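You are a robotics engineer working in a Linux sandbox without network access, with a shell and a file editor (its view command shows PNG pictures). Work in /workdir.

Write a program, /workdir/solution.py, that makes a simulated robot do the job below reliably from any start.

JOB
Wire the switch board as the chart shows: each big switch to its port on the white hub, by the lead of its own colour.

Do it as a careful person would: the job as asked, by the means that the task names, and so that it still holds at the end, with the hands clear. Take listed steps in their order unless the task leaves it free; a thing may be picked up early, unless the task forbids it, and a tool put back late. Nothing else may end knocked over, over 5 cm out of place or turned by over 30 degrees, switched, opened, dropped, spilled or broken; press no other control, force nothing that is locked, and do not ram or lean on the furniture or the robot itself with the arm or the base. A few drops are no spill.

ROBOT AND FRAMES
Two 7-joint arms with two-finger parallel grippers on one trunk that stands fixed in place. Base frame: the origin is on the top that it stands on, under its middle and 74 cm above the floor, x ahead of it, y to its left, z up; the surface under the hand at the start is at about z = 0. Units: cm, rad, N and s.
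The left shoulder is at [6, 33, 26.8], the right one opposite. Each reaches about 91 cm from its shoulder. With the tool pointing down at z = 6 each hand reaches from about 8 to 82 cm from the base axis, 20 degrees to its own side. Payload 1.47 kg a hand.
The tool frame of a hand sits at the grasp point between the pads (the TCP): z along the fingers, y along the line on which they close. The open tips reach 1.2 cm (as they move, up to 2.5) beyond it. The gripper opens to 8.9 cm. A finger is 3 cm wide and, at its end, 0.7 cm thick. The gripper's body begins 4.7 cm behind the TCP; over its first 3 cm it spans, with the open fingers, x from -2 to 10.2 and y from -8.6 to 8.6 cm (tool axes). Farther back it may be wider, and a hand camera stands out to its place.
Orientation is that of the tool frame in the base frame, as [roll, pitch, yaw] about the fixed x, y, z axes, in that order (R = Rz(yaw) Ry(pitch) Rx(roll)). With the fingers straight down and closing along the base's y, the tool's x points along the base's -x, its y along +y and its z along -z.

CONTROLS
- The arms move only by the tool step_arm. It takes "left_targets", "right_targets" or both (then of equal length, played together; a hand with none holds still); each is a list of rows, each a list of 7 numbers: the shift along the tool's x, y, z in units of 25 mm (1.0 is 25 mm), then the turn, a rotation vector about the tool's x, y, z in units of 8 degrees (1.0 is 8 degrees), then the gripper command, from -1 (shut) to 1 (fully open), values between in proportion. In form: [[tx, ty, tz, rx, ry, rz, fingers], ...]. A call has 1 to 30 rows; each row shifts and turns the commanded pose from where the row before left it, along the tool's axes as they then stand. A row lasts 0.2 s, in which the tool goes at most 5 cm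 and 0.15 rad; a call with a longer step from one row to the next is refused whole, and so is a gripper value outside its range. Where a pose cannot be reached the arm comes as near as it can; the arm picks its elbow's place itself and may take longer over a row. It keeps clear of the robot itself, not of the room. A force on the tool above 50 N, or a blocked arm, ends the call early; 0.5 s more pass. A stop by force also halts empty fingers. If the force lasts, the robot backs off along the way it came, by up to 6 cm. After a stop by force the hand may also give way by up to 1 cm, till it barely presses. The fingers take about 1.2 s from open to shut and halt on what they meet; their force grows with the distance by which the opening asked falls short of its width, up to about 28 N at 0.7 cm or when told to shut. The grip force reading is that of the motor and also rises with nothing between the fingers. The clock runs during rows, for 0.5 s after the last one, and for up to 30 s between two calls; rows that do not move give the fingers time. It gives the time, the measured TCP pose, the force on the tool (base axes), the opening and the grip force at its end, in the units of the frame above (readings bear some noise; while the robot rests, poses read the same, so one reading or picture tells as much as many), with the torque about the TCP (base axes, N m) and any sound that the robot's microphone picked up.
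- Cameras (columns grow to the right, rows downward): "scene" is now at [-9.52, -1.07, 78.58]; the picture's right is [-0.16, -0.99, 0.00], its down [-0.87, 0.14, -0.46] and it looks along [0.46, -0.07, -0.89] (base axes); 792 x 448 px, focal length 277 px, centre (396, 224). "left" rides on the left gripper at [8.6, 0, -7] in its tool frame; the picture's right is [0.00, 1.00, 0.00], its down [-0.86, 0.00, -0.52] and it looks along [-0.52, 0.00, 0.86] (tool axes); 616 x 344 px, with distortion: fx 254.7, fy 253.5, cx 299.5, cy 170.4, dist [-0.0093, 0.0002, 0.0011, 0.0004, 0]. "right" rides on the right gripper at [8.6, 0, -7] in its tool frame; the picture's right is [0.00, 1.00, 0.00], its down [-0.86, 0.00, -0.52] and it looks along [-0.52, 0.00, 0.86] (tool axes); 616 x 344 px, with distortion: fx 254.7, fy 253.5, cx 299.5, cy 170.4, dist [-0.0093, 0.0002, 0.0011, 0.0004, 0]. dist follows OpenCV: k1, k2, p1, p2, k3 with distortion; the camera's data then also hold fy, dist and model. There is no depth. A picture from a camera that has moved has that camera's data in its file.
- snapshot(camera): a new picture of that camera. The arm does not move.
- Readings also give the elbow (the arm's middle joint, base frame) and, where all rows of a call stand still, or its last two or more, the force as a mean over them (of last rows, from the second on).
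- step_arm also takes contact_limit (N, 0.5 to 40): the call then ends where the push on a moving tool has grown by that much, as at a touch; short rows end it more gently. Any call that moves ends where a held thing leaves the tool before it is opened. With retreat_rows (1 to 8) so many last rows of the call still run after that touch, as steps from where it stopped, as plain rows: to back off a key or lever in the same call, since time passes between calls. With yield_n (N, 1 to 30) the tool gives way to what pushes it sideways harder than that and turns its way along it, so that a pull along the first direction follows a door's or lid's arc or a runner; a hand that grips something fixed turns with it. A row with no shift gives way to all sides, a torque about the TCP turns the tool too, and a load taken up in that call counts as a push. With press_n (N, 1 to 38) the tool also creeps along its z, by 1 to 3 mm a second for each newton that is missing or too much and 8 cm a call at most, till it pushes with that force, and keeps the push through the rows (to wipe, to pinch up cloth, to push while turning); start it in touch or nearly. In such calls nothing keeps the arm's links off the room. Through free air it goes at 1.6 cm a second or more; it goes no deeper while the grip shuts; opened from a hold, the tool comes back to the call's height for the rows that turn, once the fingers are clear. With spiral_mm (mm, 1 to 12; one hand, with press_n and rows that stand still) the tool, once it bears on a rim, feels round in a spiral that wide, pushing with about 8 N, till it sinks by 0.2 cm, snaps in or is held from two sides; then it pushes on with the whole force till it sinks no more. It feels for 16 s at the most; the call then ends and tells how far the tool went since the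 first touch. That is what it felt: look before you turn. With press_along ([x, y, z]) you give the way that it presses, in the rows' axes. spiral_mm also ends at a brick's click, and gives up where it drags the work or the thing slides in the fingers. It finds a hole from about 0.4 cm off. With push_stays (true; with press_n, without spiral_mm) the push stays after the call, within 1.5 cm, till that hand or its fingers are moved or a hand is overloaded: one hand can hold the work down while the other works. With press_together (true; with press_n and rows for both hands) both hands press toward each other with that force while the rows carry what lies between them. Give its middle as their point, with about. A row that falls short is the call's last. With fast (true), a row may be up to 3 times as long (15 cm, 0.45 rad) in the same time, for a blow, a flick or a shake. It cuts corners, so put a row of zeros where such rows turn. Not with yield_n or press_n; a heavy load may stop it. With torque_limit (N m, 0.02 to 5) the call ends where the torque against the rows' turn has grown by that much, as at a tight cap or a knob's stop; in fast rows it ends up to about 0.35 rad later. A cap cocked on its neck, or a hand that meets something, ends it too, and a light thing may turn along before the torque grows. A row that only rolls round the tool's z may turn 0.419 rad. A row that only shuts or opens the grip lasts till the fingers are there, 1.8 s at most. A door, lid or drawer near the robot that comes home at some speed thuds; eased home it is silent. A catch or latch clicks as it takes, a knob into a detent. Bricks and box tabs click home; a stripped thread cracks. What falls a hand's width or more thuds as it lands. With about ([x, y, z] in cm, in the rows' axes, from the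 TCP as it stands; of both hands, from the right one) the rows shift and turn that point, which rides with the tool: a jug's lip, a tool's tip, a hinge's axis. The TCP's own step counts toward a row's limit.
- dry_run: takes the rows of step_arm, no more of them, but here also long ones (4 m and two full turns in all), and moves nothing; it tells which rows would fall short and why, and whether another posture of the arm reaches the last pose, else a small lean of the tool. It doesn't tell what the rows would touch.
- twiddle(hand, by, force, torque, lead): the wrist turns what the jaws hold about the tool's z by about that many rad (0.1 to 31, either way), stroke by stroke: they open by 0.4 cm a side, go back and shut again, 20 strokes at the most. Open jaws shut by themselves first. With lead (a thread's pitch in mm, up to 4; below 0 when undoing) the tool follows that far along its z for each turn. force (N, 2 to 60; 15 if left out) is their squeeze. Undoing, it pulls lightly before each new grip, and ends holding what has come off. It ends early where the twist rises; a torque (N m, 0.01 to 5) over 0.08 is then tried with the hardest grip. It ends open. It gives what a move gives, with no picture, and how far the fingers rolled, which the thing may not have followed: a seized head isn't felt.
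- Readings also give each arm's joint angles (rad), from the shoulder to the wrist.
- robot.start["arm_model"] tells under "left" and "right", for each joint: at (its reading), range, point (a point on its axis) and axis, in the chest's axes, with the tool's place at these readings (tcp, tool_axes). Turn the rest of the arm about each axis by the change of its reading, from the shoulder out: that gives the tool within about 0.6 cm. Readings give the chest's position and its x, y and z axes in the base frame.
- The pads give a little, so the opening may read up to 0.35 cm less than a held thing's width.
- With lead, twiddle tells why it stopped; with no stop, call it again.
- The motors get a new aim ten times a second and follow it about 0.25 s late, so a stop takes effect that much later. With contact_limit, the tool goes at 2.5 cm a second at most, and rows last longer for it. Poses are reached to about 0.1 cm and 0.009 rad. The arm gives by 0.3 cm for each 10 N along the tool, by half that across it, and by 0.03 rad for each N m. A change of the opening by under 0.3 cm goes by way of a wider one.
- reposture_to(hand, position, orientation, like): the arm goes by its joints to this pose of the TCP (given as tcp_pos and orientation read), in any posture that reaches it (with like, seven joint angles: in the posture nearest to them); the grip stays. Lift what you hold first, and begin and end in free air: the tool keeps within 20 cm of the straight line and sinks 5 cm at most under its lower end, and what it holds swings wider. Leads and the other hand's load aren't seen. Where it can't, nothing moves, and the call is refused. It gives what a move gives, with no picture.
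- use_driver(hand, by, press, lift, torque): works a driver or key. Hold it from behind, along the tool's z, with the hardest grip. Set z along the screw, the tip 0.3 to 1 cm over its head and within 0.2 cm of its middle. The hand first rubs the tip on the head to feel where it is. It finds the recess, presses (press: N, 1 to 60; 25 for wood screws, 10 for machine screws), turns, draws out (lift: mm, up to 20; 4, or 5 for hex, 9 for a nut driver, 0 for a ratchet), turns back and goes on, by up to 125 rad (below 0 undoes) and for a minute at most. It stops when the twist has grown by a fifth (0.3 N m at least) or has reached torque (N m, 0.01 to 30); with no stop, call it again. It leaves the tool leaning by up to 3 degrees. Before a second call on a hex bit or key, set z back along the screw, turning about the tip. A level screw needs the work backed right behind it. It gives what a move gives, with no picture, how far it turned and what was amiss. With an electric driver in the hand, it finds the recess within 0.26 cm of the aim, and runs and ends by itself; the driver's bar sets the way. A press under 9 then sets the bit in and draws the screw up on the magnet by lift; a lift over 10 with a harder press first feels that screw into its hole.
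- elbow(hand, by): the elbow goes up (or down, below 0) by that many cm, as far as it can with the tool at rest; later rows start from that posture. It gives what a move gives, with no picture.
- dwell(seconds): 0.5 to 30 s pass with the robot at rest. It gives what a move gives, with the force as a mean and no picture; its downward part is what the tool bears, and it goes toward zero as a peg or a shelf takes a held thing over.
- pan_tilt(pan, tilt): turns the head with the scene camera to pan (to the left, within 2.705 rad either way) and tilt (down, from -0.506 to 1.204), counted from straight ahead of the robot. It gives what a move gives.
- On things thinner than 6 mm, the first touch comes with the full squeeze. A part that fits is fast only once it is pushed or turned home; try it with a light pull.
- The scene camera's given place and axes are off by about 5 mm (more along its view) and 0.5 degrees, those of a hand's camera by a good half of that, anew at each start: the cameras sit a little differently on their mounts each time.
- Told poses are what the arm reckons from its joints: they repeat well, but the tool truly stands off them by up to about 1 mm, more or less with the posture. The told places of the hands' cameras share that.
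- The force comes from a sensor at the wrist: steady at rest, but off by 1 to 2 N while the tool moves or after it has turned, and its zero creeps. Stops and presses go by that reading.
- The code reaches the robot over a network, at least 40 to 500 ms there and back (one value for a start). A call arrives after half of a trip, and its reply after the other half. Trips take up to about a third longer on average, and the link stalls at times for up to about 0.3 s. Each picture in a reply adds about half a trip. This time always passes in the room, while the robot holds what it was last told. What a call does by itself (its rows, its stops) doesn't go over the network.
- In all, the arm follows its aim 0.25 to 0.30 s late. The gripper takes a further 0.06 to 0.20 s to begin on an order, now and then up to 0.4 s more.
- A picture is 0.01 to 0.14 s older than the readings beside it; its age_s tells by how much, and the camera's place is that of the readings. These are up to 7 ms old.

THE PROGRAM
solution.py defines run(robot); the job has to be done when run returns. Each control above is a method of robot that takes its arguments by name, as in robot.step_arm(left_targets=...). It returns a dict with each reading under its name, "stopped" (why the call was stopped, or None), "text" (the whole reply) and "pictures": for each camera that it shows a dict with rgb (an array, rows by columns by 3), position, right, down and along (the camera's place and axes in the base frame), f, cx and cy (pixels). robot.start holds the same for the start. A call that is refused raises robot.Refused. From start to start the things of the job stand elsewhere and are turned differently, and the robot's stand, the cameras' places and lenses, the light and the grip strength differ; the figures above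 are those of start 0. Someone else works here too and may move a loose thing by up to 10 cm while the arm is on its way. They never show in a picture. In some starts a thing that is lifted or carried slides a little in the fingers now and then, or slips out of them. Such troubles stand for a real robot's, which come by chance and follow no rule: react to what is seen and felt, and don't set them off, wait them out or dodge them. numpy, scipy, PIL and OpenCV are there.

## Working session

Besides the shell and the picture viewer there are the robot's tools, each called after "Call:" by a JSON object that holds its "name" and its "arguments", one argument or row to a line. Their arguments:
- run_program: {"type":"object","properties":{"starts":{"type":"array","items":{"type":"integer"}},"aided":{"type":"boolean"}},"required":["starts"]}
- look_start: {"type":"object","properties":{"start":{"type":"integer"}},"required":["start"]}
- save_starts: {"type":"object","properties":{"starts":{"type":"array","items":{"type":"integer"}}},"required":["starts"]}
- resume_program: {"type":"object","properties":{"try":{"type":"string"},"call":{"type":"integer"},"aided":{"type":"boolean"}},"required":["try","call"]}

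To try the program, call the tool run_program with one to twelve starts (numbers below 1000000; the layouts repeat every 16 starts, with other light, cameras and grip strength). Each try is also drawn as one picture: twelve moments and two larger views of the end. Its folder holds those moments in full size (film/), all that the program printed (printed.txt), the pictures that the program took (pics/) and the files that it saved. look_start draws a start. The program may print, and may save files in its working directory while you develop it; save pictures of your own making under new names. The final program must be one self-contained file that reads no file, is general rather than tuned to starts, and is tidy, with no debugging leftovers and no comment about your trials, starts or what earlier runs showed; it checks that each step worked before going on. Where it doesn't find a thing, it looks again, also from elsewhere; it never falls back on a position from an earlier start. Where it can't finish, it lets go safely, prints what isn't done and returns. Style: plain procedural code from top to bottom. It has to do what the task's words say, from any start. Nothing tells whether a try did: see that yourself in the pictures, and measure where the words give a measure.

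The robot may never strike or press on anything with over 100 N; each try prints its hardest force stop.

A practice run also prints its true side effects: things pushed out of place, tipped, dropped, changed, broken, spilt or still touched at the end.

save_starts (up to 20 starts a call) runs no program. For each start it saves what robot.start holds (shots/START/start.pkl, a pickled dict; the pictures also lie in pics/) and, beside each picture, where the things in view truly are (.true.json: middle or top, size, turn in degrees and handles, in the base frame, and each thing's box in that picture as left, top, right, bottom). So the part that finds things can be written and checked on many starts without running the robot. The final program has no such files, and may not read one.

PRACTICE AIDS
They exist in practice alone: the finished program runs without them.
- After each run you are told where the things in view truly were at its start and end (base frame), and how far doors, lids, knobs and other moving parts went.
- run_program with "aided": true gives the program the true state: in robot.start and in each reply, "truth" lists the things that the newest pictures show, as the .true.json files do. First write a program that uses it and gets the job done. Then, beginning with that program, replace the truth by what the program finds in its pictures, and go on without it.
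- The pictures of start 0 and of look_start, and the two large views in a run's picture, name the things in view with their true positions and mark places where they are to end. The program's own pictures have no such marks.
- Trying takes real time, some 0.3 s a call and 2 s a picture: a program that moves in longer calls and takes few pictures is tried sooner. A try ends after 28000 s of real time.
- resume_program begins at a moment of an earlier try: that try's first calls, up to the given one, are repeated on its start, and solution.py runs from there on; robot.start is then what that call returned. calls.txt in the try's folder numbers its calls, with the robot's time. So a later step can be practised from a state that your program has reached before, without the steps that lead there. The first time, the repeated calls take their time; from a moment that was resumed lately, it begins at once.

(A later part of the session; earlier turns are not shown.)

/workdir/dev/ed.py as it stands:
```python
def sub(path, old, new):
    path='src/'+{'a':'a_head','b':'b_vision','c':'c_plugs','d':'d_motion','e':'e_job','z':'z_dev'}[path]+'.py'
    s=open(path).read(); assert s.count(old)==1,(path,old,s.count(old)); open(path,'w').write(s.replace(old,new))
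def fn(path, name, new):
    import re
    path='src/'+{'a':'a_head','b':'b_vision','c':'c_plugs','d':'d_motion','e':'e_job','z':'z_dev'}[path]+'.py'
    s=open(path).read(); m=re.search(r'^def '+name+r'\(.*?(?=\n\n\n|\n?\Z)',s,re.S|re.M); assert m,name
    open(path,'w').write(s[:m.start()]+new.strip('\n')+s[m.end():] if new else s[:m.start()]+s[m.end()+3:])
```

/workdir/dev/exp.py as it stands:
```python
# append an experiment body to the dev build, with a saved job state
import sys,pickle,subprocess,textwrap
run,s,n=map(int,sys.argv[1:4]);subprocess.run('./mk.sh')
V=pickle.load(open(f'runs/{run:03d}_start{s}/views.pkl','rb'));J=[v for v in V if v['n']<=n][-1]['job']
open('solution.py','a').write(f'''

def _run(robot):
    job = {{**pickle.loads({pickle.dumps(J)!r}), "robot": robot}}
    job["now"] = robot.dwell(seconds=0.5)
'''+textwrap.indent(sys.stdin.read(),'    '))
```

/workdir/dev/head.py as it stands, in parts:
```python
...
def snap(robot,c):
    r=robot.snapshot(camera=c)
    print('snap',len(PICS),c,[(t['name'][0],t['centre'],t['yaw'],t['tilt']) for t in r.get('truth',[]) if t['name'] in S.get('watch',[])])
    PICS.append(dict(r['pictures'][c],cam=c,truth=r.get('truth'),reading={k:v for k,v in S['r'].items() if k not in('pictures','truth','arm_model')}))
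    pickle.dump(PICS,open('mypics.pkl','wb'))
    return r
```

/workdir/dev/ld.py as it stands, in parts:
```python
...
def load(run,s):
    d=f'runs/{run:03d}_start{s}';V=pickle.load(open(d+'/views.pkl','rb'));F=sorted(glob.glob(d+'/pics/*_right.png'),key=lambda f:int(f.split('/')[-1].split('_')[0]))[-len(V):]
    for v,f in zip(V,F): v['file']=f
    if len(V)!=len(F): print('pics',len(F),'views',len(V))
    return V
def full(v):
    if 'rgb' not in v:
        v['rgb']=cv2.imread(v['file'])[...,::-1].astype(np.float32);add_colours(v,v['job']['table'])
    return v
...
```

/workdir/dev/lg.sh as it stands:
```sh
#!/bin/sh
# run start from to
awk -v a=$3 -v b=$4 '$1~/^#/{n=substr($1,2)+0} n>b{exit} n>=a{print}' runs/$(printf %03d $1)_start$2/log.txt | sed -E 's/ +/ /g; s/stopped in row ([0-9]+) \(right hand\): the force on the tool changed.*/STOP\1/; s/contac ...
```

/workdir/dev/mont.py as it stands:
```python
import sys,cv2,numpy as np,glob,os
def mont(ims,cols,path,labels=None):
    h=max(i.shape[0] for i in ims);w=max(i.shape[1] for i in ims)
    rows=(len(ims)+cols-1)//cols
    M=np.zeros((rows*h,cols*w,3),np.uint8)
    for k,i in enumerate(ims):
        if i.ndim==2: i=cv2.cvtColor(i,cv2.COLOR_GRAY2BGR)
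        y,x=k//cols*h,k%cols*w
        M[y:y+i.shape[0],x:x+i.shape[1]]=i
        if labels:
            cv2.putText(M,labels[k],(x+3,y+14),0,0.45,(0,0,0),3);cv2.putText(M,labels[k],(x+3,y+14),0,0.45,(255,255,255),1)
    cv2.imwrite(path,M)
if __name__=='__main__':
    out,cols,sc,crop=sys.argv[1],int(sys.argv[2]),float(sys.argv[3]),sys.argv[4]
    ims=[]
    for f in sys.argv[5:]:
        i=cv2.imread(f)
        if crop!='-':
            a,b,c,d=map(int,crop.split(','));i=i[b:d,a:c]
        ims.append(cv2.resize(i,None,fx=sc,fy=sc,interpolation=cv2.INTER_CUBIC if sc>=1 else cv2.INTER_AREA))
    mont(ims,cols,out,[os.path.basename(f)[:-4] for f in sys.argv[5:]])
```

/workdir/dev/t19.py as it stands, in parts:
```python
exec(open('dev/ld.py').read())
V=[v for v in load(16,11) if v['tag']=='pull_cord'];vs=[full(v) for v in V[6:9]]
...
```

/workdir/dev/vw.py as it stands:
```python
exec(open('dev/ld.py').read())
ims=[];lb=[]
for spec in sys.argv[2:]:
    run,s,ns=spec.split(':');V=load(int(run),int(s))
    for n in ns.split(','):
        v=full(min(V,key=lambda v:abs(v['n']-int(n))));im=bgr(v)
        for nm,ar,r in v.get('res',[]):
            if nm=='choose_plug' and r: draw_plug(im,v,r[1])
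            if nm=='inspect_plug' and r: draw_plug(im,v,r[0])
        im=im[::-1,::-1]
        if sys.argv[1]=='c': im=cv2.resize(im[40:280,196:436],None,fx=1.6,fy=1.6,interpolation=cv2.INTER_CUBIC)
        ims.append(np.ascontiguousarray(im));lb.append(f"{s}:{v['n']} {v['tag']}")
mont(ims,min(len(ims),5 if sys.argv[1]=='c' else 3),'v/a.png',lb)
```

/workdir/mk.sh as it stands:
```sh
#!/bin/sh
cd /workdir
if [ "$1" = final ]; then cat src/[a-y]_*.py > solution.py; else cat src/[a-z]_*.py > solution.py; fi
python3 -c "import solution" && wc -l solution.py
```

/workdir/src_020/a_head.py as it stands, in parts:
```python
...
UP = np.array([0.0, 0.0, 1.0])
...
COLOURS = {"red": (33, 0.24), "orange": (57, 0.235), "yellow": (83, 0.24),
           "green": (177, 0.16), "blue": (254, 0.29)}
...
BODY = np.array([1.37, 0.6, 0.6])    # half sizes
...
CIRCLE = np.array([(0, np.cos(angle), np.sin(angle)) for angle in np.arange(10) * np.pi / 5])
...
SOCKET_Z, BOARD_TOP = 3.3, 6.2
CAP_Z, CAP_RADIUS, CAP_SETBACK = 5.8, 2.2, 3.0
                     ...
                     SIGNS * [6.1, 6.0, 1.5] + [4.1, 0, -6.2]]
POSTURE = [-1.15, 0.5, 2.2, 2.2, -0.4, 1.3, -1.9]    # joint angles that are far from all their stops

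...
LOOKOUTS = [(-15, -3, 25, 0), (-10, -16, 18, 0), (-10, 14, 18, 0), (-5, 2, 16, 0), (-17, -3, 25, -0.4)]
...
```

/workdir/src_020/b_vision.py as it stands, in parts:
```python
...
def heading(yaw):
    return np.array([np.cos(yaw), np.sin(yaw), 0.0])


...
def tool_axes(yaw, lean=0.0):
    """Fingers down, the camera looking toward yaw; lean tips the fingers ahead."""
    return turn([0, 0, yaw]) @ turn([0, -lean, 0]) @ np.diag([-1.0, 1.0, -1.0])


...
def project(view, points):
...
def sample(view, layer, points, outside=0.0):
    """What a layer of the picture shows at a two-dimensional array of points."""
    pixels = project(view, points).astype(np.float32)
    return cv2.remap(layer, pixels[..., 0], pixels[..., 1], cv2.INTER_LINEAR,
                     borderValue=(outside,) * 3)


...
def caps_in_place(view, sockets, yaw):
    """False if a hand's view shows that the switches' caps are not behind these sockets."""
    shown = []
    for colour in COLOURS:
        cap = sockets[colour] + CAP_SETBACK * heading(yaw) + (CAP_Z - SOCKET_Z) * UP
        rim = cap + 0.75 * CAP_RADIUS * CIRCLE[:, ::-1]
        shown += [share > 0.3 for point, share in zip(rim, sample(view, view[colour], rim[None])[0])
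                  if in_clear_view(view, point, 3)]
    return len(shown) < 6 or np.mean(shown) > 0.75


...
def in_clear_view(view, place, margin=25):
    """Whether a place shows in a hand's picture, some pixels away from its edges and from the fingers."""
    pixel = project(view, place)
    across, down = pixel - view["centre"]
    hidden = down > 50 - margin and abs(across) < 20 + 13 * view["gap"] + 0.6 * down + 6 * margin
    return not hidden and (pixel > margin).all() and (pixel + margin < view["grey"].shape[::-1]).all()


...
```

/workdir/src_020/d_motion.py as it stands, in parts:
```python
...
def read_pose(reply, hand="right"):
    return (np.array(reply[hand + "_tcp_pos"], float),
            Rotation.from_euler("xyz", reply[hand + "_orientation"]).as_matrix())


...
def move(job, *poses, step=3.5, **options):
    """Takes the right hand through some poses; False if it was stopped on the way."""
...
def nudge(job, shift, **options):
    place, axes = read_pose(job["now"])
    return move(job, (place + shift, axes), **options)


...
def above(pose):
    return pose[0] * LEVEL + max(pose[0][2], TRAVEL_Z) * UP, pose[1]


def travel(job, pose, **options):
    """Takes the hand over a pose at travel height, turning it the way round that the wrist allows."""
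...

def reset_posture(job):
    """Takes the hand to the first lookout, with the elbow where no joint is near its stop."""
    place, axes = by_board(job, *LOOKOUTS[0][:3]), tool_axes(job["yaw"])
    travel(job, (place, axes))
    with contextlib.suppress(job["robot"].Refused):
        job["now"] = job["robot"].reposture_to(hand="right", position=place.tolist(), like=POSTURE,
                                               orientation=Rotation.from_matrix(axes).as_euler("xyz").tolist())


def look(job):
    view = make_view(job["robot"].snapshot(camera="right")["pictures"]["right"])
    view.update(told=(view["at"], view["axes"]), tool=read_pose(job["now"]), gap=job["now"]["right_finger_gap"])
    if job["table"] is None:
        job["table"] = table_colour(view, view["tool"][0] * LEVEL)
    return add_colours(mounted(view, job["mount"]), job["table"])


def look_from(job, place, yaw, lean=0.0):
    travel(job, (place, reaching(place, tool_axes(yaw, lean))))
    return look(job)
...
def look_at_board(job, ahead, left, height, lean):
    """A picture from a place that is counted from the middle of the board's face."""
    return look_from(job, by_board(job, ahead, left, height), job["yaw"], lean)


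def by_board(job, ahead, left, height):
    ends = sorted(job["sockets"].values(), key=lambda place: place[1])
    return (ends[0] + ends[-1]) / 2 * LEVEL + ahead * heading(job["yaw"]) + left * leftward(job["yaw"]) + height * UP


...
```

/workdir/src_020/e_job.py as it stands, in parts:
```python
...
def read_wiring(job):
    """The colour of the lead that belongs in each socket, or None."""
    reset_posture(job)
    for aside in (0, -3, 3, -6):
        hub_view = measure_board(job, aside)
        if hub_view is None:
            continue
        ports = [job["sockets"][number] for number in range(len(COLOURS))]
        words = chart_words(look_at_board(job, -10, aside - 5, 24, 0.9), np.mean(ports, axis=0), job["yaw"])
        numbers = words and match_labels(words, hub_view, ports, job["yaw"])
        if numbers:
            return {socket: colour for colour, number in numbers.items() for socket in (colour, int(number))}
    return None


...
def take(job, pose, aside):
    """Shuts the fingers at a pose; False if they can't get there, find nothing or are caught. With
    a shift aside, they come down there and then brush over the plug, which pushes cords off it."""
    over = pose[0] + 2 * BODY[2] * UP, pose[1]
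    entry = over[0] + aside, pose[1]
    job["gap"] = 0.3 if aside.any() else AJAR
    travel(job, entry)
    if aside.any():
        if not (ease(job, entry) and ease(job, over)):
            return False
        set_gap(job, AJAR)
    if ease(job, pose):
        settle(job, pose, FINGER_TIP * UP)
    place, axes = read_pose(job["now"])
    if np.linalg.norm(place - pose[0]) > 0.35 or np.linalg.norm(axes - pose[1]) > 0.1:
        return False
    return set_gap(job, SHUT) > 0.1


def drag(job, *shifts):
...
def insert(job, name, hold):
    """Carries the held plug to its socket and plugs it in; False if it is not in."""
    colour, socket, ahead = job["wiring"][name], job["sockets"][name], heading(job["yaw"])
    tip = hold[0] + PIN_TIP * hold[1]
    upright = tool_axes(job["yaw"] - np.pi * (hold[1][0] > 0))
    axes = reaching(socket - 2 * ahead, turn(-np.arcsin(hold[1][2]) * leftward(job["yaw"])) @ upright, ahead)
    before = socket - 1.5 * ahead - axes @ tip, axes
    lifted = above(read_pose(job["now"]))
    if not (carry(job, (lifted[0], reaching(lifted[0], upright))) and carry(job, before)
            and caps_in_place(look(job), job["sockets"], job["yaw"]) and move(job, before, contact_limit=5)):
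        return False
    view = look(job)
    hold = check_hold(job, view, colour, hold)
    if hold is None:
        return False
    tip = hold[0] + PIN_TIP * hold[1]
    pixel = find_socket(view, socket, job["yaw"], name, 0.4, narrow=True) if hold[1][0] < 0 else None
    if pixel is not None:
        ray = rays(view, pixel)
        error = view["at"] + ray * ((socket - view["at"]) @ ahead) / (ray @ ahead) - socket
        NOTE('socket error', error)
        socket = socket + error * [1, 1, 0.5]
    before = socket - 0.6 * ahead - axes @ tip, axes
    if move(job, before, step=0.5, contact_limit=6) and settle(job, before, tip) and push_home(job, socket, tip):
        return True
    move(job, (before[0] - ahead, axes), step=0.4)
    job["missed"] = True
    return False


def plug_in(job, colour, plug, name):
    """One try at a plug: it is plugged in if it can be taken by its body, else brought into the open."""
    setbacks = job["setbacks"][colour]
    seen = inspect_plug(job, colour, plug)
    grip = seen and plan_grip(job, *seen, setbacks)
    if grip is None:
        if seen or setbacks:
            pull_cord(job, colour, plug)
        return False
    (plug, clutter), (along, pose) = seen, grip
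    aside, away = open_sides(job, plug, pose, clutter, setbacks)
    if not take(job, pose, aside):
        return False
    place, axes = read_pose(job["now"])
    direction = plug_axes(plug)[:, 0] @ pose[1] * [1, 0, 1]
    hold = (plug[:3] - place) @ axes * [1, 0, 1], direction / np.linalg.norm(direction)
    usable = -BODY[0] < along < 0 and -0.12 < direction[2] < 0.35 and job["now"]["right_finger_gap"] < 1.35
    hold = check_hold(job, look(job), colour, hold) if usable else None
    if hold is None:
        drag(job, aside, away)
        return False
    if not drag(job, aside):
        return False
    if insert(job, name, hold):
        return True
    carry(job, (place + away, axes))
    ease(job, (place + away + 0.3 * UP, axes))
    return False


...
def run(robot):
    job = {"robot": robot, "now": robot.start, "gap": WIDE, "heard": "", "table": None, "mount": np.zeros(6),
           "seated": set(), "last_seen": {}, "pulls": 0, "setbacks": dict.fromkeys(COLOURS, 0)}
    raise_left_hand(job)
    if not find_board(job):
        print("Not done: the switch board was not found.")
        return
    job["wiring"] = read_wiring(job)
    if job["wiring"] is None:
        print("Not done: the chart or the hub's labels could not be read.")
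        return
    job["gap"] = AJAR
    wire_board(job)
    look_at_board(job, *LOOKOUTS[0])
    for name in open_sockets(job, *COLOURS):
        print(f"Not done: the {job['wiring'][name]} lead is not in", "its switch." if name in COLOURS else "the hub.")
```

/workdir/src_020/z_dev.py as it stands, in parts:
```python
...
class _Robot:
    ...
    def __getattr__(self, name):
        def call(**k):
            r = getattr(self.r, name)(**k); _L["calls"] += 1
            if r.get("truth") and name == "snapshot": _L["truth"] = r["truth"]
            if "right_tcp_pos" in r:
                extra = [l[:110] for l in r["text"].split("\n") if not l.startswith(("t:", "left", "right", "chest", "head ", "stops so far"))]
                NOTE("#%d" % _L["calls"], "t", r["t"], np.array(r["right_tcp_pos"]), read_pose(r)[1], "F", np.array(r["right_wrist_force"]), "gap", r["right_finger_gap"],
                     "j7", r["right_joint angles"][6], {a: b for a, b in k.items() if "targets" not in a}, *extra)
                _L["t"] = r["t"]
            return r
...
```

```bash
cd /workdir && dev/lg.sh 20 13 206 213 130; dev/lg.sh 20 13 226 232 130| grep "#"; dev/lg.sh 20 5 193 198 130; dev/lg.sh 20 5 336 345 170; python3 dev/vw.py f 20:13:195,210,225,499 20:5:195,337
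```

```text
 #207 t 384.90 [28.78 11.6 3.01] R[-1.89 0. 0. ] F [ 0.1 0.2 -0.1] gap 1.20 j7 -0.53 {}
 > insert red ([0.63 0. 2.05], [1. 0. 0.])
 #208 t 390.00 [28.79 11.63 9.52] R[-3.14 0. 0. ] F [ 0.1 -0.3 -0.1] gap 1.20 j7 0.70 {cl:5.26}
 #209 t 397.40 [37.04 25.46 9.39] R[-3.14 0. 0. ] F [-0.1 -0.7 -0.5] gap 1.20 j7 0.75 {cl:5.17}
 look 210 insert
 < insert False 
 #211 t 405.80 [25.3 12.2 9.59] R[-1.89 0. -0. ] F [0.1 0.2 0. ] gap 1.20 j7 -0.33 {cl:4.63}
 #212 t 410.30 [25.32 12.23 2.96] R[-1.88 0. -0. ] F [-0.1 0.1 0.1] gap 1.20 j7 -0.45 {cl:5.28}
< plug_in False 
> let_go 
 #213 t 411.60 [25.3 12.23 2.96] R[-1.88 0. -0. ] F [-0.3 0.1 0.2] gap 2.32 j7 -0.45 {}
 #226 t 436.30 [24.15 13.03 9.5 ] R[ 0.79 -0. -0. ] F [-0.1 0.3 0.4] gap 2.32 j7 -2.25 {}
 #227 t 440.80 [24.09 13.05 2.86] R[0.79 0. 0. ] F [0.3 0.3 0.4] gap 2.32 j7 -2.17 {cl:4.99}
 #228 t 441.80 [24.16 13.03 2.88] R[0.79 0.01 0. ] F [-0.3 0. 0.5] gap 2.32 j7 -2.17 {}
 #229 t 443.10 [24.15 13.04 2.89] R[0.79 0.01 0. ] F [-0.4 0.2 0.4] gap 1.68 j7 -2.17 {}
 #230 t 444.00 [24.15 13.02 3.18] R[0.79 0.01 0. ] F [-0.1 0. -0.1] gap 1.68 j7 -2.17 {}
 #231 t 447.10 [20.57 13.01 3.2 ] R[0.79 0. 0. ] F [ 0.3 -0.1 0. ] gap 1.68 j7 -2.10 {cl:5.36}
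 #232 t 448.30 [20.6 13.01 3.19] R[0.79 0.01 0. ] F [ 0.3 0. -0.1] gap 2.32 j7 -2.10 {}
 #193 t 368.10 [28.97 8.68 3.26] R[-1.8 -0. 0. ] F [ 0.2 -0.1 -0.4] gap 1.20 j7 -0.73 {}
 #194 t 369.30 [28.48 8.84 3.2 ] R[-1.8 -0. 0. ] F [-0.2 0.2 -0.2] gap 1.20 j7 -0.72 {cl:5.04}
 > insert red ([0.62 0. 2.32], [ 1. -0. 0.])
 #195 t 374.60 [28.48 8.79 9.5 ] R[ 3.13 -0. -0.01] F [ 0.2 -0.6 -0.3] gap 1.20 j7 0.56 {cl:5.15}
 #196 t 382.40 [36.56 24.24 9.51] R[ 3.13 -0. -0. ] F [-0.1 -0.5 -0.1] gap 1.20 j7 0.68 {cl:4.80}
 look 197 insert
 < insert False 
 #198 t 391.30 [25.48 9. 9.51] R[-1.8 -0.01 0.01] F [ 0. 0.3 -0.1] gap 1.20 j7 -0.52 {cl:4.98}
 #336 t 705.40 [ 36.03 -17.27 5.32] R[-0.01 -0. -0. ] F [ 0. -0.2 -0.1] gap 1.20 j7 -2.40 {cl:5}
 look 337 insert
 > check_hold <view 337> blue ([-0.64 0. 2.03], [-1. -0. 0.])
 held 0.99 1.20 0.04 [ 36.67 -17.28 3.29 -0.01 0. -0. ] [-0.08 0.01 -0.01 0.16 0. ]
 < check_hold ([-0.64 0. 2.03], [-1. -0. 0.]) 
 socket error [ 0. 0.03 -0.04]
 #338 t 707.00 [ 36.97 -17.28 5.3 ] R[-0.01 0. -0. ] F [-0.2 0.2 -0.7] gap 1.20 j7 -2.48 {cl:6}
 > push_home [ 40.92 -17.34 3.28] [-3.39 0. 2.03]
 #339 t 709.10 [ 37.67 -17.3 5.31] R[-0.01 0. -0. ] F [0.3 0.1 0.9] gap 1.20 j7 -2.54 {cl:7} STOP7
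 #340 t 715.70 [ 39.25 -17.33 5.37] R[-0.02 0.14 0.02] F [-4. -1.1 0.7] gap 1.20 j7 -3.03 {press_n:9, spiral_mm:6, press_along:(-1.00, -0.00, -0.00)} the right tool went 
 #341 t 717.50 [ 39.25 -17.33 5.36] R[-0.02 0.14 0.02] F [-3.9 -0.3 0.7] gap 1.20 j7 -3.03 {cl:14} STOP6
 < push_home True 
 < insert True 
< plug_in True 
> let_go 
 #342 t 718.90 [ 39.25 -17.36 5.36] R[-0.02 0.14 0.02] F [-2.9 -1. 0.1] gap 2.28 j7 -3.03 {}
 #343 t 723.40 [ 39.55 -17.3 13.99] R[-0.02 0.14 0.02] F [-0.2 0.1 0. ] gap 2.32 j7 -2.52 {cl:3.50}
< let_go None 
> choose_plug 
 #344 t 725.70 [26.06 -3.17 25.08] R[-0.02 0. -0.01] F [0.3 0.3 0.1] gap 2.32 j7 -1.92 {}
 #345 t 727.10 [26.11 -3.14 25.06] R[-0.01 0. -0. ] F [0.5 0.2 0.1] gap 2.32 j7 -1.72 {hand:right, position:(26.12, -3.15, 25.00), like:(-1.15, 0.50, 2.20, 2.20, -0.40, 1
```

View /workdir/v/a.png

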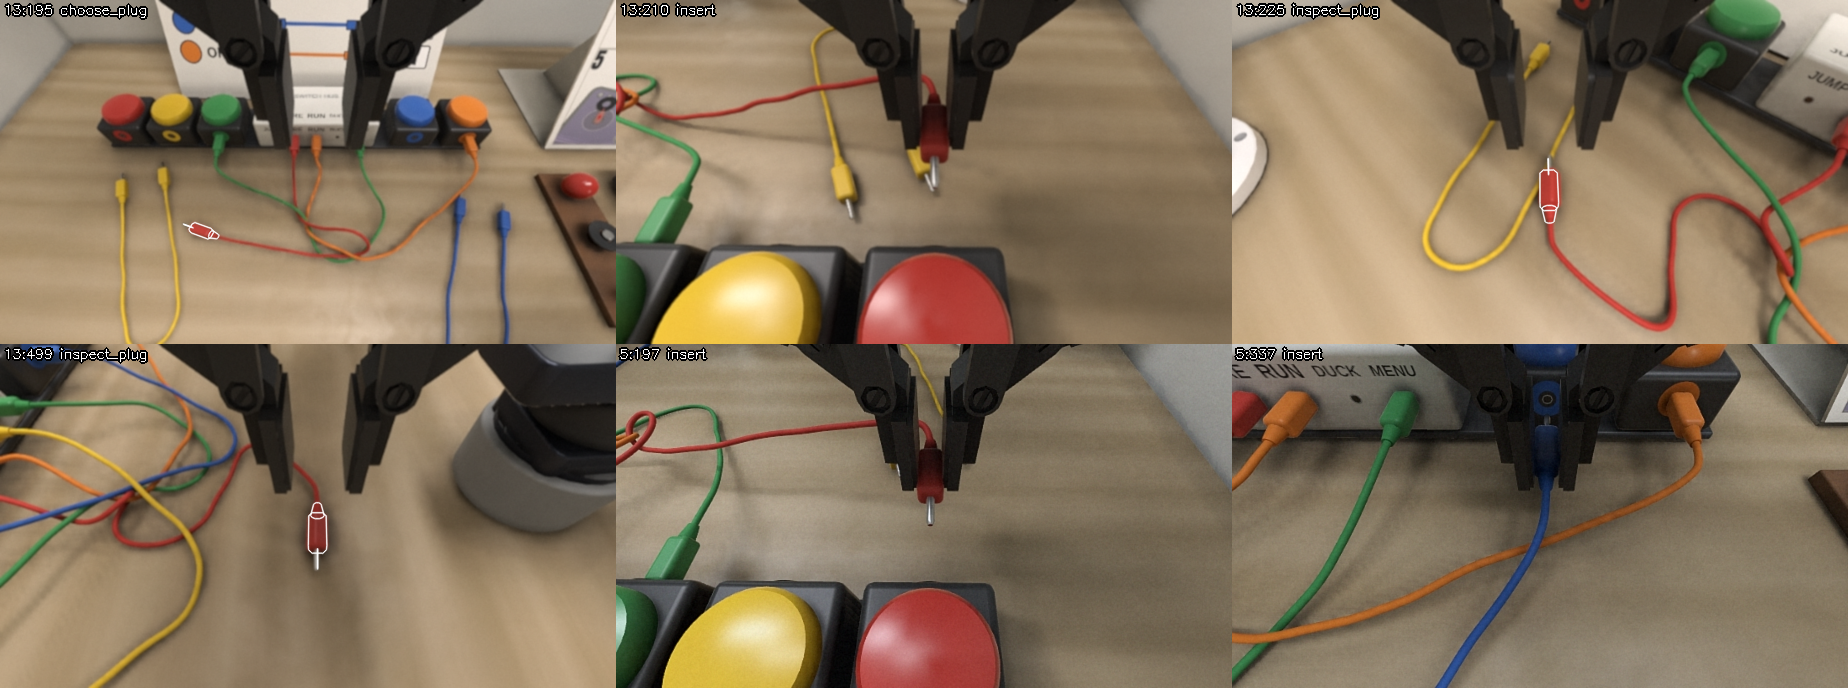

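```bash
cd /workdir && grep -h "#340 " runs/020_start5/log.txt | cut -c130-; python3 - <<'E'
exec(open('dev/ed.py').read())
sub('z','"j7", r["right_joint angles"][6],','"j", np.round(r["right_joint angles"], 1)[[0, 1, 2, 4, 6]],')
exec(open('dev/ld.py').read())
S=pickle.load(open('shots/0/start.pkl','rb'));m=S['arm_model']['right'];print([j['range'] for j in (m['joints'] if 'joints' in m else m)])
for s,n in ((13,210),(5,197)):
    v=full([v for v in load(20,s) if v['n']==n][0]);J=v['job']
    for colour in COLOURS:
        cap = J['sockets'][colour] + CAP_SETBACK * heading(J['yaw']) + (CAP_Z - SOCKET_Z) * UP
        rim = cap + 0.75 * CAP_RADIUS * CIRCLE[:, ::-1]
        print(colour,[(project(v,p).astype(int).tolist(),round(float(sh),1)) for p,sh in zip(rim,sample(v,v[colour],rim[None])[0]) if in_clear_view(v,p,3)])
E
python3 dev/exp.py 20 5 337 <<'E'
P = read_pose(job["now"]); ahead = heading(job["yaw"])
for like in (None, POSTURE, [1.4, -0.5, -0.85, 2.2, -0.4, 1.35, -2.4], [1.6, -0.9, -1.3, 2.2, -0.8, 1.35, -2.0], [-0.9, 0.9, 1.8, 2.2, -0.8, 1.35, -2.0]):
    move(job, above(P))
    if like: job["now"] = robot.reposture_to(hand="right", position=above(P)[0].tolist(), like=like, orientation=Rotation.from_matrix(P[1]).as_euler("xyz").tolist())
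    print(np.array(job["now"]["right_joint angles"]))
    move(job, (P[0] + 1.2 * UP, P[1]), contact_limit=5); nudge(job, 0.9 * ahead, step=0.5, contact_limit=6); nudge(job, 2 * ahead, step=0.2, contact_limit=7)
    print(np.array(job["now"]["right_joint angles"]))
    pose = read_pose(job["now"])
    move(job, *[pose] * 20, press_n=4, press_along=(ahead @ pose[1]).tolist())
    print(np.array(job["now"]["right_joint angles"]), job["now"]["right_elbow"], "\n")
    move(job, P)
E
```

```text
along:(-1.00, -0.00, -0.00)} the right tool went since the first touch: [1.0, -0.01, 0.04] heard: snap stopped in row 2 (right hand): the force on the tool passed its limit at 50 N (the readings are from after the
1276 solution.pyTraceback (most recent call last):
  File "<stdin>", line 4, in <module>
TypeError: string indices must be integers, not 'str'
```

Call:
{"name": "resume_program", "arguments": {
  "try": "020_start5",
  "call": 337
}}

```text
start 5: the program ran to its end; ended at 733 s after 16 calls; force stops 0; side effects: switch blue lead b is still touched; picture: runs/021_start5/film.png
truly, at the start (base frame, cm): yellow lead middle [17.2, 20.8, 0.3]; yellow plug middle [28.0, 26.6, 0.6], turned 105.0 degrees; yellow plug middle [29.4, 21.2, 0.6], turned 105.0 degrees; red lead middle [19.8, 5.0, 0.3]; red plug middle [29.6, 12.5, 0.6], turned 113.0 degrees; red plug middle [31.8, 7.5, 0.6], turned 113.0 degrees; orange lead middle [22.3, -0.3, 0.3]; orange plug middle [34.4, 2.1, 0.6], turned 97.0 degrees; orange plug middle [34.1, -3.1, 0.6], turned 88.0 degrees; green lead middle [20.1, -9.8, 0.3]; green plug middle [31.8, -6.2, 0.6], turned 94.0 degrees; green plug middle [32.3, -11.7, 0.6], turned 94.0 degrees; blue lead middle [14.5, -16.5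, 0.3]; blue plug middle [26.8, -16.6, 0.6], turned 75.0 degrees; blue plug middle [25.4, -21.9, 0.6], turned 76.0 degrees; switch board middle [45.1, -0.4, 3.1], turned -91.0 degrees
truly, at the end (base frame, cm): yellow lead middle [17.2, 20.8, 0.3]; yellow plug middle [28.0, 26.6, 0.6], turned 105.0 degrees; yellow plug middle [29.4, 21.2, 0.6], turned 105.0 degrees; red lead middle [33.1, 9.0, 2.4]; red plug middle [40.0, -0.3, 3.3], turned 89.0 degrees; red plug middle [40.4, 24.1, 3.3], turned 90.0 degrees; orange lead middle [31.9, -9.6, 2.1]; orange plug middle [40.0, -3.3, 3.3], turned 89.0 degrees; orange plug middle [39.7, -24.8, 3.3], turned 89.0 degrees; green lead middle [29.3, 0.4, 1.2]; green plug middle [40.2, 10.1, 3.3], turned 89.0 degrees; green plug middle [39.9, -9.3, 3.3], turned 89.0 degrees; blue lead middle [28.0, -6.6, 2.9]; blue plug middle [40.1, 2.7, 3.3], turned 89.0 degrees; blue plug middle [36.9, -17.3, 7.4], turned 89.0 degrees; switch board middle [45.1, -0.4, 3.1], turned -91.0 degrees
[-1.67  0.38  2.11  2.67 -0.5   0.73 -2.27]
[-1.49  0.19  1.91  2.65 -0.34  0.58 -2.42]
[-1.48  0.19  1.9   2.65 -0.33  0.58 -2.43] [11.31, -36.4, 55.9] 

[-1.39  0.67  1.83  2.62 -0.85  0.93 -2.02]
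[-1.25  0.61  1.64  2.6  -0.9   0.81 -2.01]
[-1.25  0.61  1.64  2.6  -0.9   0.82 -2.01] [16.21, -47.0, 51.01] 

on=above(P)[0].tolist(), like=like, orientation=Rotation.from_matrix(P[1]).as_euler("xyz").tolist())
                          ~~~~~~~~~~~~~~~~~~^^^^^^^^^^^^^^^^^^^^^^^^^^^^^^^^^^^^^^^^^^^^^^^^^^^^^^^^^^^^^^^^^^^^^^^^^^^^^^^^^^^^^^^^^^^^^^^^^^^^^^^^^^^^^^^^^^^^^^^^^
  File "solution.py", line 1228, in call
    r = getattr(self.r, name)(**k); _L["calls"] += 1
           ~~~~~~~~~~~~^^
Refused: it found no way there; nothing moved

 t 733.0 cpu 0
```

```bash
cd /workdir && python3 - <<'E'
exec(open('dev/ld.py').read())
for s,n in ((13,210),(5,197)):
    v=full([v for v in load(20,s) if v['n']==n][0]);J=v['job']
    for colour in COLOURS:
        cap = J['sockets'][colour] + CAP_SETBACK * heading(J['yaw']) + (CAP_Z - SOCKET_Z) * UP
        rim = cap + 0.75 * CAP_RADIUS * CIRCLE[:, ::-1]
        print(colour,[(project(v,p).astype(int).tolist(),round(float(sh),1)) for p,sh in zip(rim,sample(v,v[colour],rim[None])[0]) if in_clear_view(v,p,3)])
E
```

```text
red [([246, 20], 1.0), ([342, 21], 0.2), ([331, 51], 0.1), ([308, 69], 1.0), ([280, 68], 1.0), ([257, 51], 1.0)]
orange []
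yellow [([449, 22], 0.3), ([543, 24], 1.0), ([522, 54], 0.8), ([493, 71], 0.6), ([466, 70], 0.3), ([449, 52], 0.0)]
green []
blue []
red [([262, 35], 1.0), ([269, 4], 1.0), ([345, 3], 1.0), ([351, 34], 0.2), ([341, 62], 0.1), ([319, 78], 1.0), ([293, 78], 1.0), ([272, 63], 1.0)]
orange []
yellow [([451, 37], 0.0), ([468, 6], 0.9), ([544, 6], 1.0), ([540, 37], 1.0), ([520, 64], 1.0), ([493, 80], 1.0), ([468, 80], 0.6), ([452, 64], 0.0)]
green []
blue []
```

```bash
cd /workdir && cat > /tmp/e8.py <<'E'
exec(open('dev/ed.py').read())
sub('b','[share > 0.3 for point','[share > 0.05 for point')
fn('d','reset_posture','''
def reset_posture(job):
    """Brings the elbow to where no joint is near its stop, with the hand staying in its pose."""
    like = [*POSTURE, float(np.clip(job["now"]["right_joint angles"][6], -1.9, 1.9))]
    with contextlib.suppress(job["robot"].Refused):
        job["now"] = job["robot"].reposture_to(hand="right", position=job["now"]["right_tcp_pos"],
                                               orientation=job["now"]["right_orientation"], like=like)


def steady_arm(job):
    """Resets the posture if the upper arm is nearly upright, where small moves make the joints swing."""
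    if abs(job["now"]["right_joint angles"][1]) < 0.45:
        reset_posture(job)


def go_home(job):
    travel(job, (by_board(job, *LOOKOUTS[0][:3]), tool_axes(job["yaw"])))
    reset_posture(job)
''')
sub('a','POSTURE = [-1.15, 0.5, 2.2, 2.2, -0.4, 1.3, -1.9]    # joint angles that are far from all their stops','POSTURE = [-1.15, 0.6, 2.1, 2.2, -0.5, 1.3]    # the first six joints, far from all their stops')
s=open('src/e_job.py').read().replace('    reset_posture(job)\n','    go_home(job)\n').replace('    look_at_board(job, *LOOKOUTS[0])\n','    go_home(job)\n');open('src/e_job.py','w').write(s)
sub('e','''    travel(job, entry)
''','''    travel(job, entry)
    steady_arm(job)
''')
sub('e','''            and caps_in_place(look(job), job["sockets"], job["yaw"]) and move(job, before, contact_limit=5)):
        return False
''','''            and caps_in_place(look(job), job["sockets"], job["yaw"])):
        return False
    steady_arm(job)
    if not move(job, before, contact_limit=5):
        return False
''')
sub('e','''    place, axes = read_pose(job["now"])
    direction = plug_axes''','''    place, axes = read_pose(job["now"])
    width = job["now"]["right_finger_gap"] / (2 * BODY[1])
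    on_edge = abs(width - np.sqrt(2)) < 0.07
    if on_edge:
        plug[2] = max(plug[2], width * BODY[2])
    direction = plug_axes''')
sub('e','''and job["now"]["right_finger_gap"] < 1.35
''','''and (on_edge or width < (1.08, 1.4)[setbacks > 3])
''')
E
python3 /tmp/e8.py; ./mk.sh; grep -h "held " runs/020*/log.txt | awk '{print $3}' | sort | uniq -c | tr '\n' ' '
```

```text
1294 solution.py
     20 1.19      85 1.20      20 1.22       1 1.32       1 236.80       1 274.90       1 300.70       1 330.20       1 451.30       1 67.50 
```

Call:
{"name": "run_program", "arguments": {
  "starts": [8,10,12,15,29,22],
  "aided": true
}}

```text
start 8: the program ran to its end; ended at 624 s after 364 calls; force stops 0; side effects: none; picture: runs/022_start8/film.png
truly, at the start (base frame, cm): yellow lead middle [25.0, 22.8, 0.3]; yellow plug middle [36.3, 27.6, 0.6], turned 100.0 degrees; yellow plug middle [37.2, 22.1, 0.6], turned 100.0 degrees; red lead middle [25.3, 10.3, 0.3]; red plug middle [34.9, 17.9, 0.6], turned 115.0 degrees; red plug middle [37.3, 12.9, 0.6], turned 115.0 degrees; orange lead middle [23.2, 1.3, 0.3]; orange plug middle [35.4, 2.9, 0.6], turned 84.0 degrees; orange plug middle [34.8, -2.6, 0.6], turned 84.0 degrees; green lead middle [24.4, -8.0, 0.3]; green plug middle [36.6, -7.0, 0.6], turned 81.0 degrees; green plug middle [35.8, -12.5, 0.6], turned 81.0 degrees; blue lead middle [19.8, -22.7, 0.3]; blue plug middle [31.7, -19.7, 0.6], turned 91.0 degrees; blue plug middle [31.8, -25.2, 0.6], turned 91.0 degrees; switch board middle [46.0, 1.0, 3.1], turned -90.0 degrees
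truly, at the end (base frame, cm): yellow lead middle [31.0, 7.7, 1.9]; yellow plug middle [40.9, 18.5, 3.3], turned 90.0 degrees; yellow plug middle [40.9, -5.0, 3.3], turned 90.0 degrees; red lead middle [31.2, 11.9, 1.6]; red plug middle [40.9, 25.5, 3.3], turned 90.0 degrees; red plug middle [40.9, 1.0, 3.3], turned 90.0 degrees; orange lead middle [32.0, -9.1, 1.7]; orange plug middle [40.9, -1.9, 3.3], turned 89.0 degrees; orange plug middle [40.9, -23.5, 3.3], turned 89.0 degrees; green lead middle [31.2, -0.3, 1.5]; green plug middle [40.9, 11.5, 3.3], turned 91.0 degrees; green plug middle [40.9, -8.0, 3.3], turned 91.0 degrees; blue lead middle [30.0, -6.0, 1.7]; blue plug middle [40.9, 4.0, 3.3], turned 90.0 degrees; blue plug middle [40.9, -16.0, 3.3], turned 90.0 degrees; switch board middle [46.0, 1.0, 3.1], turned -90.0 degrees
OOGGRrRBBYyY t 623.9 cpu 37

start 10: the program ran to its end; ended at 718 s after 377 calls; force stops 0; side effects: none; picture: runs/022_start10/film.png
truly, at the start (base frame, cm): yellow lead middle [22.8, 22.4, 0.3]; yellow plug middle [33.8, 27.7, 0.6], turned 103.0 degrees; yellow plug middle [35.1, 22.4, 0.6], turned 103.0 degrees; red lead middle [22.6, 12.8, 0.3]; red plug middle [34.8, 14.2, 0.6], turned 84.0 degrees; red plug middle [34.1, 8.8, 0.6], turned 84.0 degrees; orange lead middle [20.3, 1.2, 0.3]; orange plug middle [31.9, 5.3, 0.6], turned 96.0 degrees; orange plug middle [32.5, -0.2, 0.6], turned 96.0 degrees; green lead middle [23.0, -6.2, 0.3]; green plug middle [35.3, -5.4, 0.6], turned 81.0 degrees; green plug middle [34.4, -10.8, 0.6], turned 81.0 degrees; blue lead middle [22.1, -16.6, 0.3]; blue plug middle [34.3, -18.4, 0.6], turned 69.0 degrees; blue plug middle [32.3, -23.5,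 0.6], turned 69.0 degrees; wiring chart middle [58.9, 1.0, 14.0], turned -90.0 degrees
truly, at the end (base frame, cm): yellow lead middle [30.5, 8.6, 1.9]; yellow plug middle [40.4, 19.7, 3.3], turned 91.0 degrees; yellow plug middle [40.6, -3.8, 3.3], turned 90.0 degrees; red lead middle [31.0, 12.7, 1.9]; red plug middle [40.3, 26.7, 3.3], turned 91.0 degrees; red plug middle [40.5, 2.2, 3.3], turned 90.0 degrees; orange lead middle [31.8, -8.0, 1.8]; orange plug middle [40.6, -0.8, 3.3], turned 90.0 degrees; orange plug middle [40.7, -22.3, 3.3], turned 90.0 degrees; green lead middle [30.9, 0.8, 1.6]; green plug middle [40.5, 12.7, 3.3], turned 91.0 degrees; green plug middle [40.6, -6.8, 3.3], turned 91.0 degrees; blue lead middle [29.7, -5.0, 1.7]; blue plug middle [40.5, 5.2, 3.3], turned 91.0 degrees; blue plug middle [40.7, -14.8, 3.3], turned 90.0 degrees; switch board middle [45.7, 2.2, 3.1], turned -90.0 degrees
OOGGRRBBYyY t 717.8 cpu 35

start 12: the program ran to its end; ended at 652 s after 350 calls; force stops 0; side effects: none; picture: runs/022_start12/film.png
truly, at the start (base frame, cm): yellow lead middle [25.7, 23.6, 0.3]; yellow plug middle [37.9, 23.6, 0.6], turned 77.0 degrees; yellow plug middle [36.7, 18.3, 0.6], turned 77.0 degrees; red lead middle [23.4, 9.8, 0.3]; red plug middle [35.1, 13.4, 0.6], turned 94.0 degrees; red plug middle [35.5, 8.0, 0.6], turned 94.0 degrees; orange lead middle [25.8, 2.4, 0.3]; orange plug middle [38.0, 3.5, 0.6], turned 82.0 degrees; orange plug middle [37.3, -2.0, 0.6], turned 82.0 degrees; green lead middle [24.7, -6.9, 0.3]; green plug middle [36.9, -8.6, 0.6], turned 69.0 degrees; green plug middle [35.0, -13.7, 0.6], turned 69.0 degrees; blue lead middle [28.5, -24.5, 0.3]; blue plug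 middle [39.5, -18.9, 0.6], turned 104.0 degrees; blue plug middle [40.8, -24.3, 0.6], turned 104.0 degrees; switch board middle [50.1, -0.4, 3.1], turned -91.0 degrees
truly, at the end (base frame, cm): yellow lead middle [35.3, 6.6, 1.8]; yellow plug middle [45.4, 17.2, 3.3], turned 88.0 degrees; yellow plug middle [44.9, -6.3, 3.3], turned 88.0 degrees; red lead middle [35.5, 11.1, 1.4]; red plug middle [45.6, 24.2, 3.3], turned 89.0 degrees; red plug middle [45.0, -0.3, 3.3], turned 89.0 degrees; orange lead middle [37.6, -9.2, 1.7]; orange plug middle [44.9, -3.3, 3.3], turned 88.0 degrees; orange plug middle [44.4, -24.8, 3.3], turned 88.0 degrees; green lead middle [35.2, -0.9, 1.6]; green plug middle [45.3, 10.2, 3.3], turned 89.0 degrees; green plug middle [44.8, -9.3, 3.3], turned 89.0 degrees; blue lead middle [34.0, -7.3, 1.6]; blue plug middle [45.1, 2.7, 3.3], turned 89.0 degrees; blue plug middle [44.6, -17.3, 3.3], turned 89.0 degrees; switch board middle [50.1, -0.4, 3.1], turned -91.0 degrees
OOGGRRBBYY t 652.4 cpu 34

start 15: the program ran to its end; ended at 646 s after 360 calls; force stops 0; side effects: none; picture: runs/022_start15/film.png
truly, at the start (base frame, cm): yellow lead middle [23.5, 28.3, 0.3]; yellow plug middle [35.8, 28.0, 0.6], turned 76.0 degrees; yellow plug middle [34.4, 22.7, 0.6], turned 76.0 degrees; red lead middle [20.6, 8.1, 0.3]; red plug middle [31.7, 13.3, 0.6], turned 102.0 degrees; red plug middle [32.8, 7.9, 0.6], turned 102.0 degrees; orange lead middle [21.2, 0.8, 0.3]; orange plug middle [33.2, 3.6, 0.6], turned 91.0 degrees; orange plug middle [33.2, -1.9, 0.6], turned 91.0 degrees; green lead middle [19.3, -14.9, 0.3]; green plug middle [29.3, -8.0, 0.6], turned 112.0 degrees; green plug middle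 [31.5, -13.0, 0.6], turned 107.0 degrees; blue lead middle [19.3, -20.2, 0.4]; blue plug middle [31.6, -19.6, 0.6], turned 85.0 degrees; blue plug middle [30.5, -24.8, 0.6], turned 78.0 degrees; switch board middle [45.5, -1.3, 3.1], turned -91.0 degrees
truly, at the end (base frame, cm): yellow lead middle [30.1, 4.6, 1.9]; yellow plug middle [40.7, 16.3, 3.3], turned 89.0 degrees; yellow plug middle [40.3, -7.2, 3.3], turned 89.0 degrees; red lead middle [30.6, 10.8, 1.5]; red plug middle [40.8, 23.3, 3.3], turned 89.0 degrees; red plug middle [40.4, -1.2, 3.3], turned 89.0 degrees; orange lead middle [29.6, -13.8, 1.6]; orange plug middle [40.3, -4.2, 3.3], turned 89.0 degrees; orange plug middle [40.0, -25.7, 3.3], turned 89.0 degrees; green lead middle [29.5, -0.5, 1.3]; green plug middle [40.5, 9.3, 3.3], turned 89.0 degrees; green plug middle [40.2, -10.2, 3.3], turned 89.0 degrees; blue lead middle [29.8, -9.3, 1.8]; blue plug middle [40.4, 1.8, 3.3], turned 89.0 degrees; blue plug middle [40.1, -18.2, 3.3], turned 89.0 degrees; switch board middle [45.5, -1.3, 3.1], turned -91.0 degrees
OOgGGRRBBYY t 646.1 cpu 36

start 29: the program ran to its end; ended at 756 s after 415 calls; force stops 0; side effects: none; picture: runs/022_start29/film.png
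truly, at the start (base frame, cm): yellow lead middle [24.9, 17.6, 0.3]; yellow plug middle [35.0, 24.5, 0.6], turned 111.0 degrees; yellow plug middle [37.0, 19.4, 0.6], turned 111.0 degrees; red lead middle [18.1, 8.5, 0.3]; red plug middle [29.8, 12.7, 0.6], turned 98.0 degrees; red plug middle [30.0, 7.6, 0.6], turned 99.0 degrees; orange lead middle [21.6, 3.9, 0.3]; orange plug middle [34.5, 3.7, 0.6], turned 86.0 degrees; orange plug middle [32.2, -0.6, 0.6], turned 76.0 degrees; green lead middle [23.3, -4.8, 0.3]; green plug middle [35.1, -8.5, 0.6], turned 59.0 degrees; green plug middle [32.1, -13.2, 0.6], turned 58.0 degrees; blue lead middle [20.4, -19.7, 0.3]; blue plug middle [32.6, -21.1, 0.6], turned 71.0 degrees; blue plug middle [30.7, -26.3, 0.6], turned 71.0 degrees; wiring chart middle [59.8, -0.1, 14.0], turned -92.0 degrees
truly, at the end (base frame, cm): yellow lead middle [31.1, 8.2, 1.7]; yellow plug middle [40.9, 18.5, 3.3], turned 90.0 degrees; yellow plug middle [40.9, -5.0, 3.3], turned 90.0 degrees; red lead middle [32.2, 10.4, 1.5]; red plug middle [40.9, 25.5, 3.3], turned 91.0 degrees; red plug middle [40.9, 1.0, 3.3], turned 91.0 degrees; orange lead middle [30.9, -10.4, 1.7]; orange plug middle [40.9, -2.0, 3.3], turned 89.0 degrees; orange plug middle [40.9, -23.5, 3.3], turned 90.0 degrees; green lead middle [30.4, 0.7, 1.5]; green plug middle [40.9, 11.5, 3.3], turned 90.0 degrees; green plug middle [40.9, -8.0, 3.3], turned 90.0 degrees; blue lead middle [30.1, -6.0, 1.6]; blue plug middle [40.9, 4.0, 3.3], turned 90.0 degrees; blue plug middle [40.9, -16.0, 3.3], turned 90.0 degrees; switch board middle [46.0, 1.0, 3.1], turned -90.0 degrees
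OOrG~ggGRRBBYY t 755.9 cpu 46

start 22: the program ran to its end; ended at 1061 s after 592 calls; force stops 1, the hardest at 50 N; side effects: none; picture: runs/022_start22/film.png
truly, at the start (base frame, cm): yellow lead middle [26.1, 26.6, 0.3]; yellow plug middle [35.3, 33.7, 0.6], turned 117.0 degrees; yellow plug middle [36.6, 32.8, 0.6], turned 129.0 degrees; red lead middle [20.4, 15.2, 0.5]; red plug middle [30.5, 21.0, 0.6], turned -64.0 degrees; red plug middle [32.3, 15.2, 0.6], turned -88.0 degrees; orange lead middle [27.0, 10.5, 0.3]; orange plug middle [39.3, 13.0, 0.6], turned 84.0 degrees; orange plug middle [38.3, 7.1, 0.6], turned 95.0 degrees; green lead middle [25.5, 2.0, 0.3]; green plug middle [37.5, 0.1, 0.6], turned 63.0 degrees; green plug middle [35.8, -5.0, 0.6], turned 67.0 degrees; blue lead middle [23.9, -16.1, 0.3]; blue plug middle [34.8, -10.3, 0.6], turned 105.0 degrees; blue plug middle [36.2, -15.6, 0.6], turned 105.0 degrees; switch board middle [49.9, 12.4, 3.1], turned -91.0 degrees
truly, at the end (base frame, cm): yellow lead middle [34.6, 18.0, 1.8]; yellow plug middle [45.1, 29.9, 3.3], turned 90.0 degrees; yellow plug middle [44.8, 6.4, 3.3], turned 89.0 degrees; red lead middle [36.9, 22.3, 2.4]; red plug middle [45.2, 36.9, 3.3], turned -90.0 degrees; red plug middle [44.9, 12.4, 3.3], turned 90.0 degrees; orange lead middle [37.3, 1.6, 1.7]; orange plug middle [44.8, 9.5, 3.3], turned 89.0 degrees; orange plug middle [44.6, -12.0, 3.3], turned 89.0 degrees; green lead middle [34.9, 15.0, 1.5]; green plug middle [45.0, 22.9, 3.3], turned 89.0 degrees; green plug middle [44.8, 3.5, 3.3], turned 89.0 degrees; blue lead middle [33.9, 5.7, 1.5]; blue plug middle [44.9, 15.4, 3.3], turned 89.0 degrees; blue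 plug middle [44.7, -4.6, 3.3], turned 89.0 degrees; switch board middle [50.0, 12.4, 3.1], turned -91.0 degrees
OOrrG~gggGRrr~rRBByYY t 1060.9 cpu 82
```

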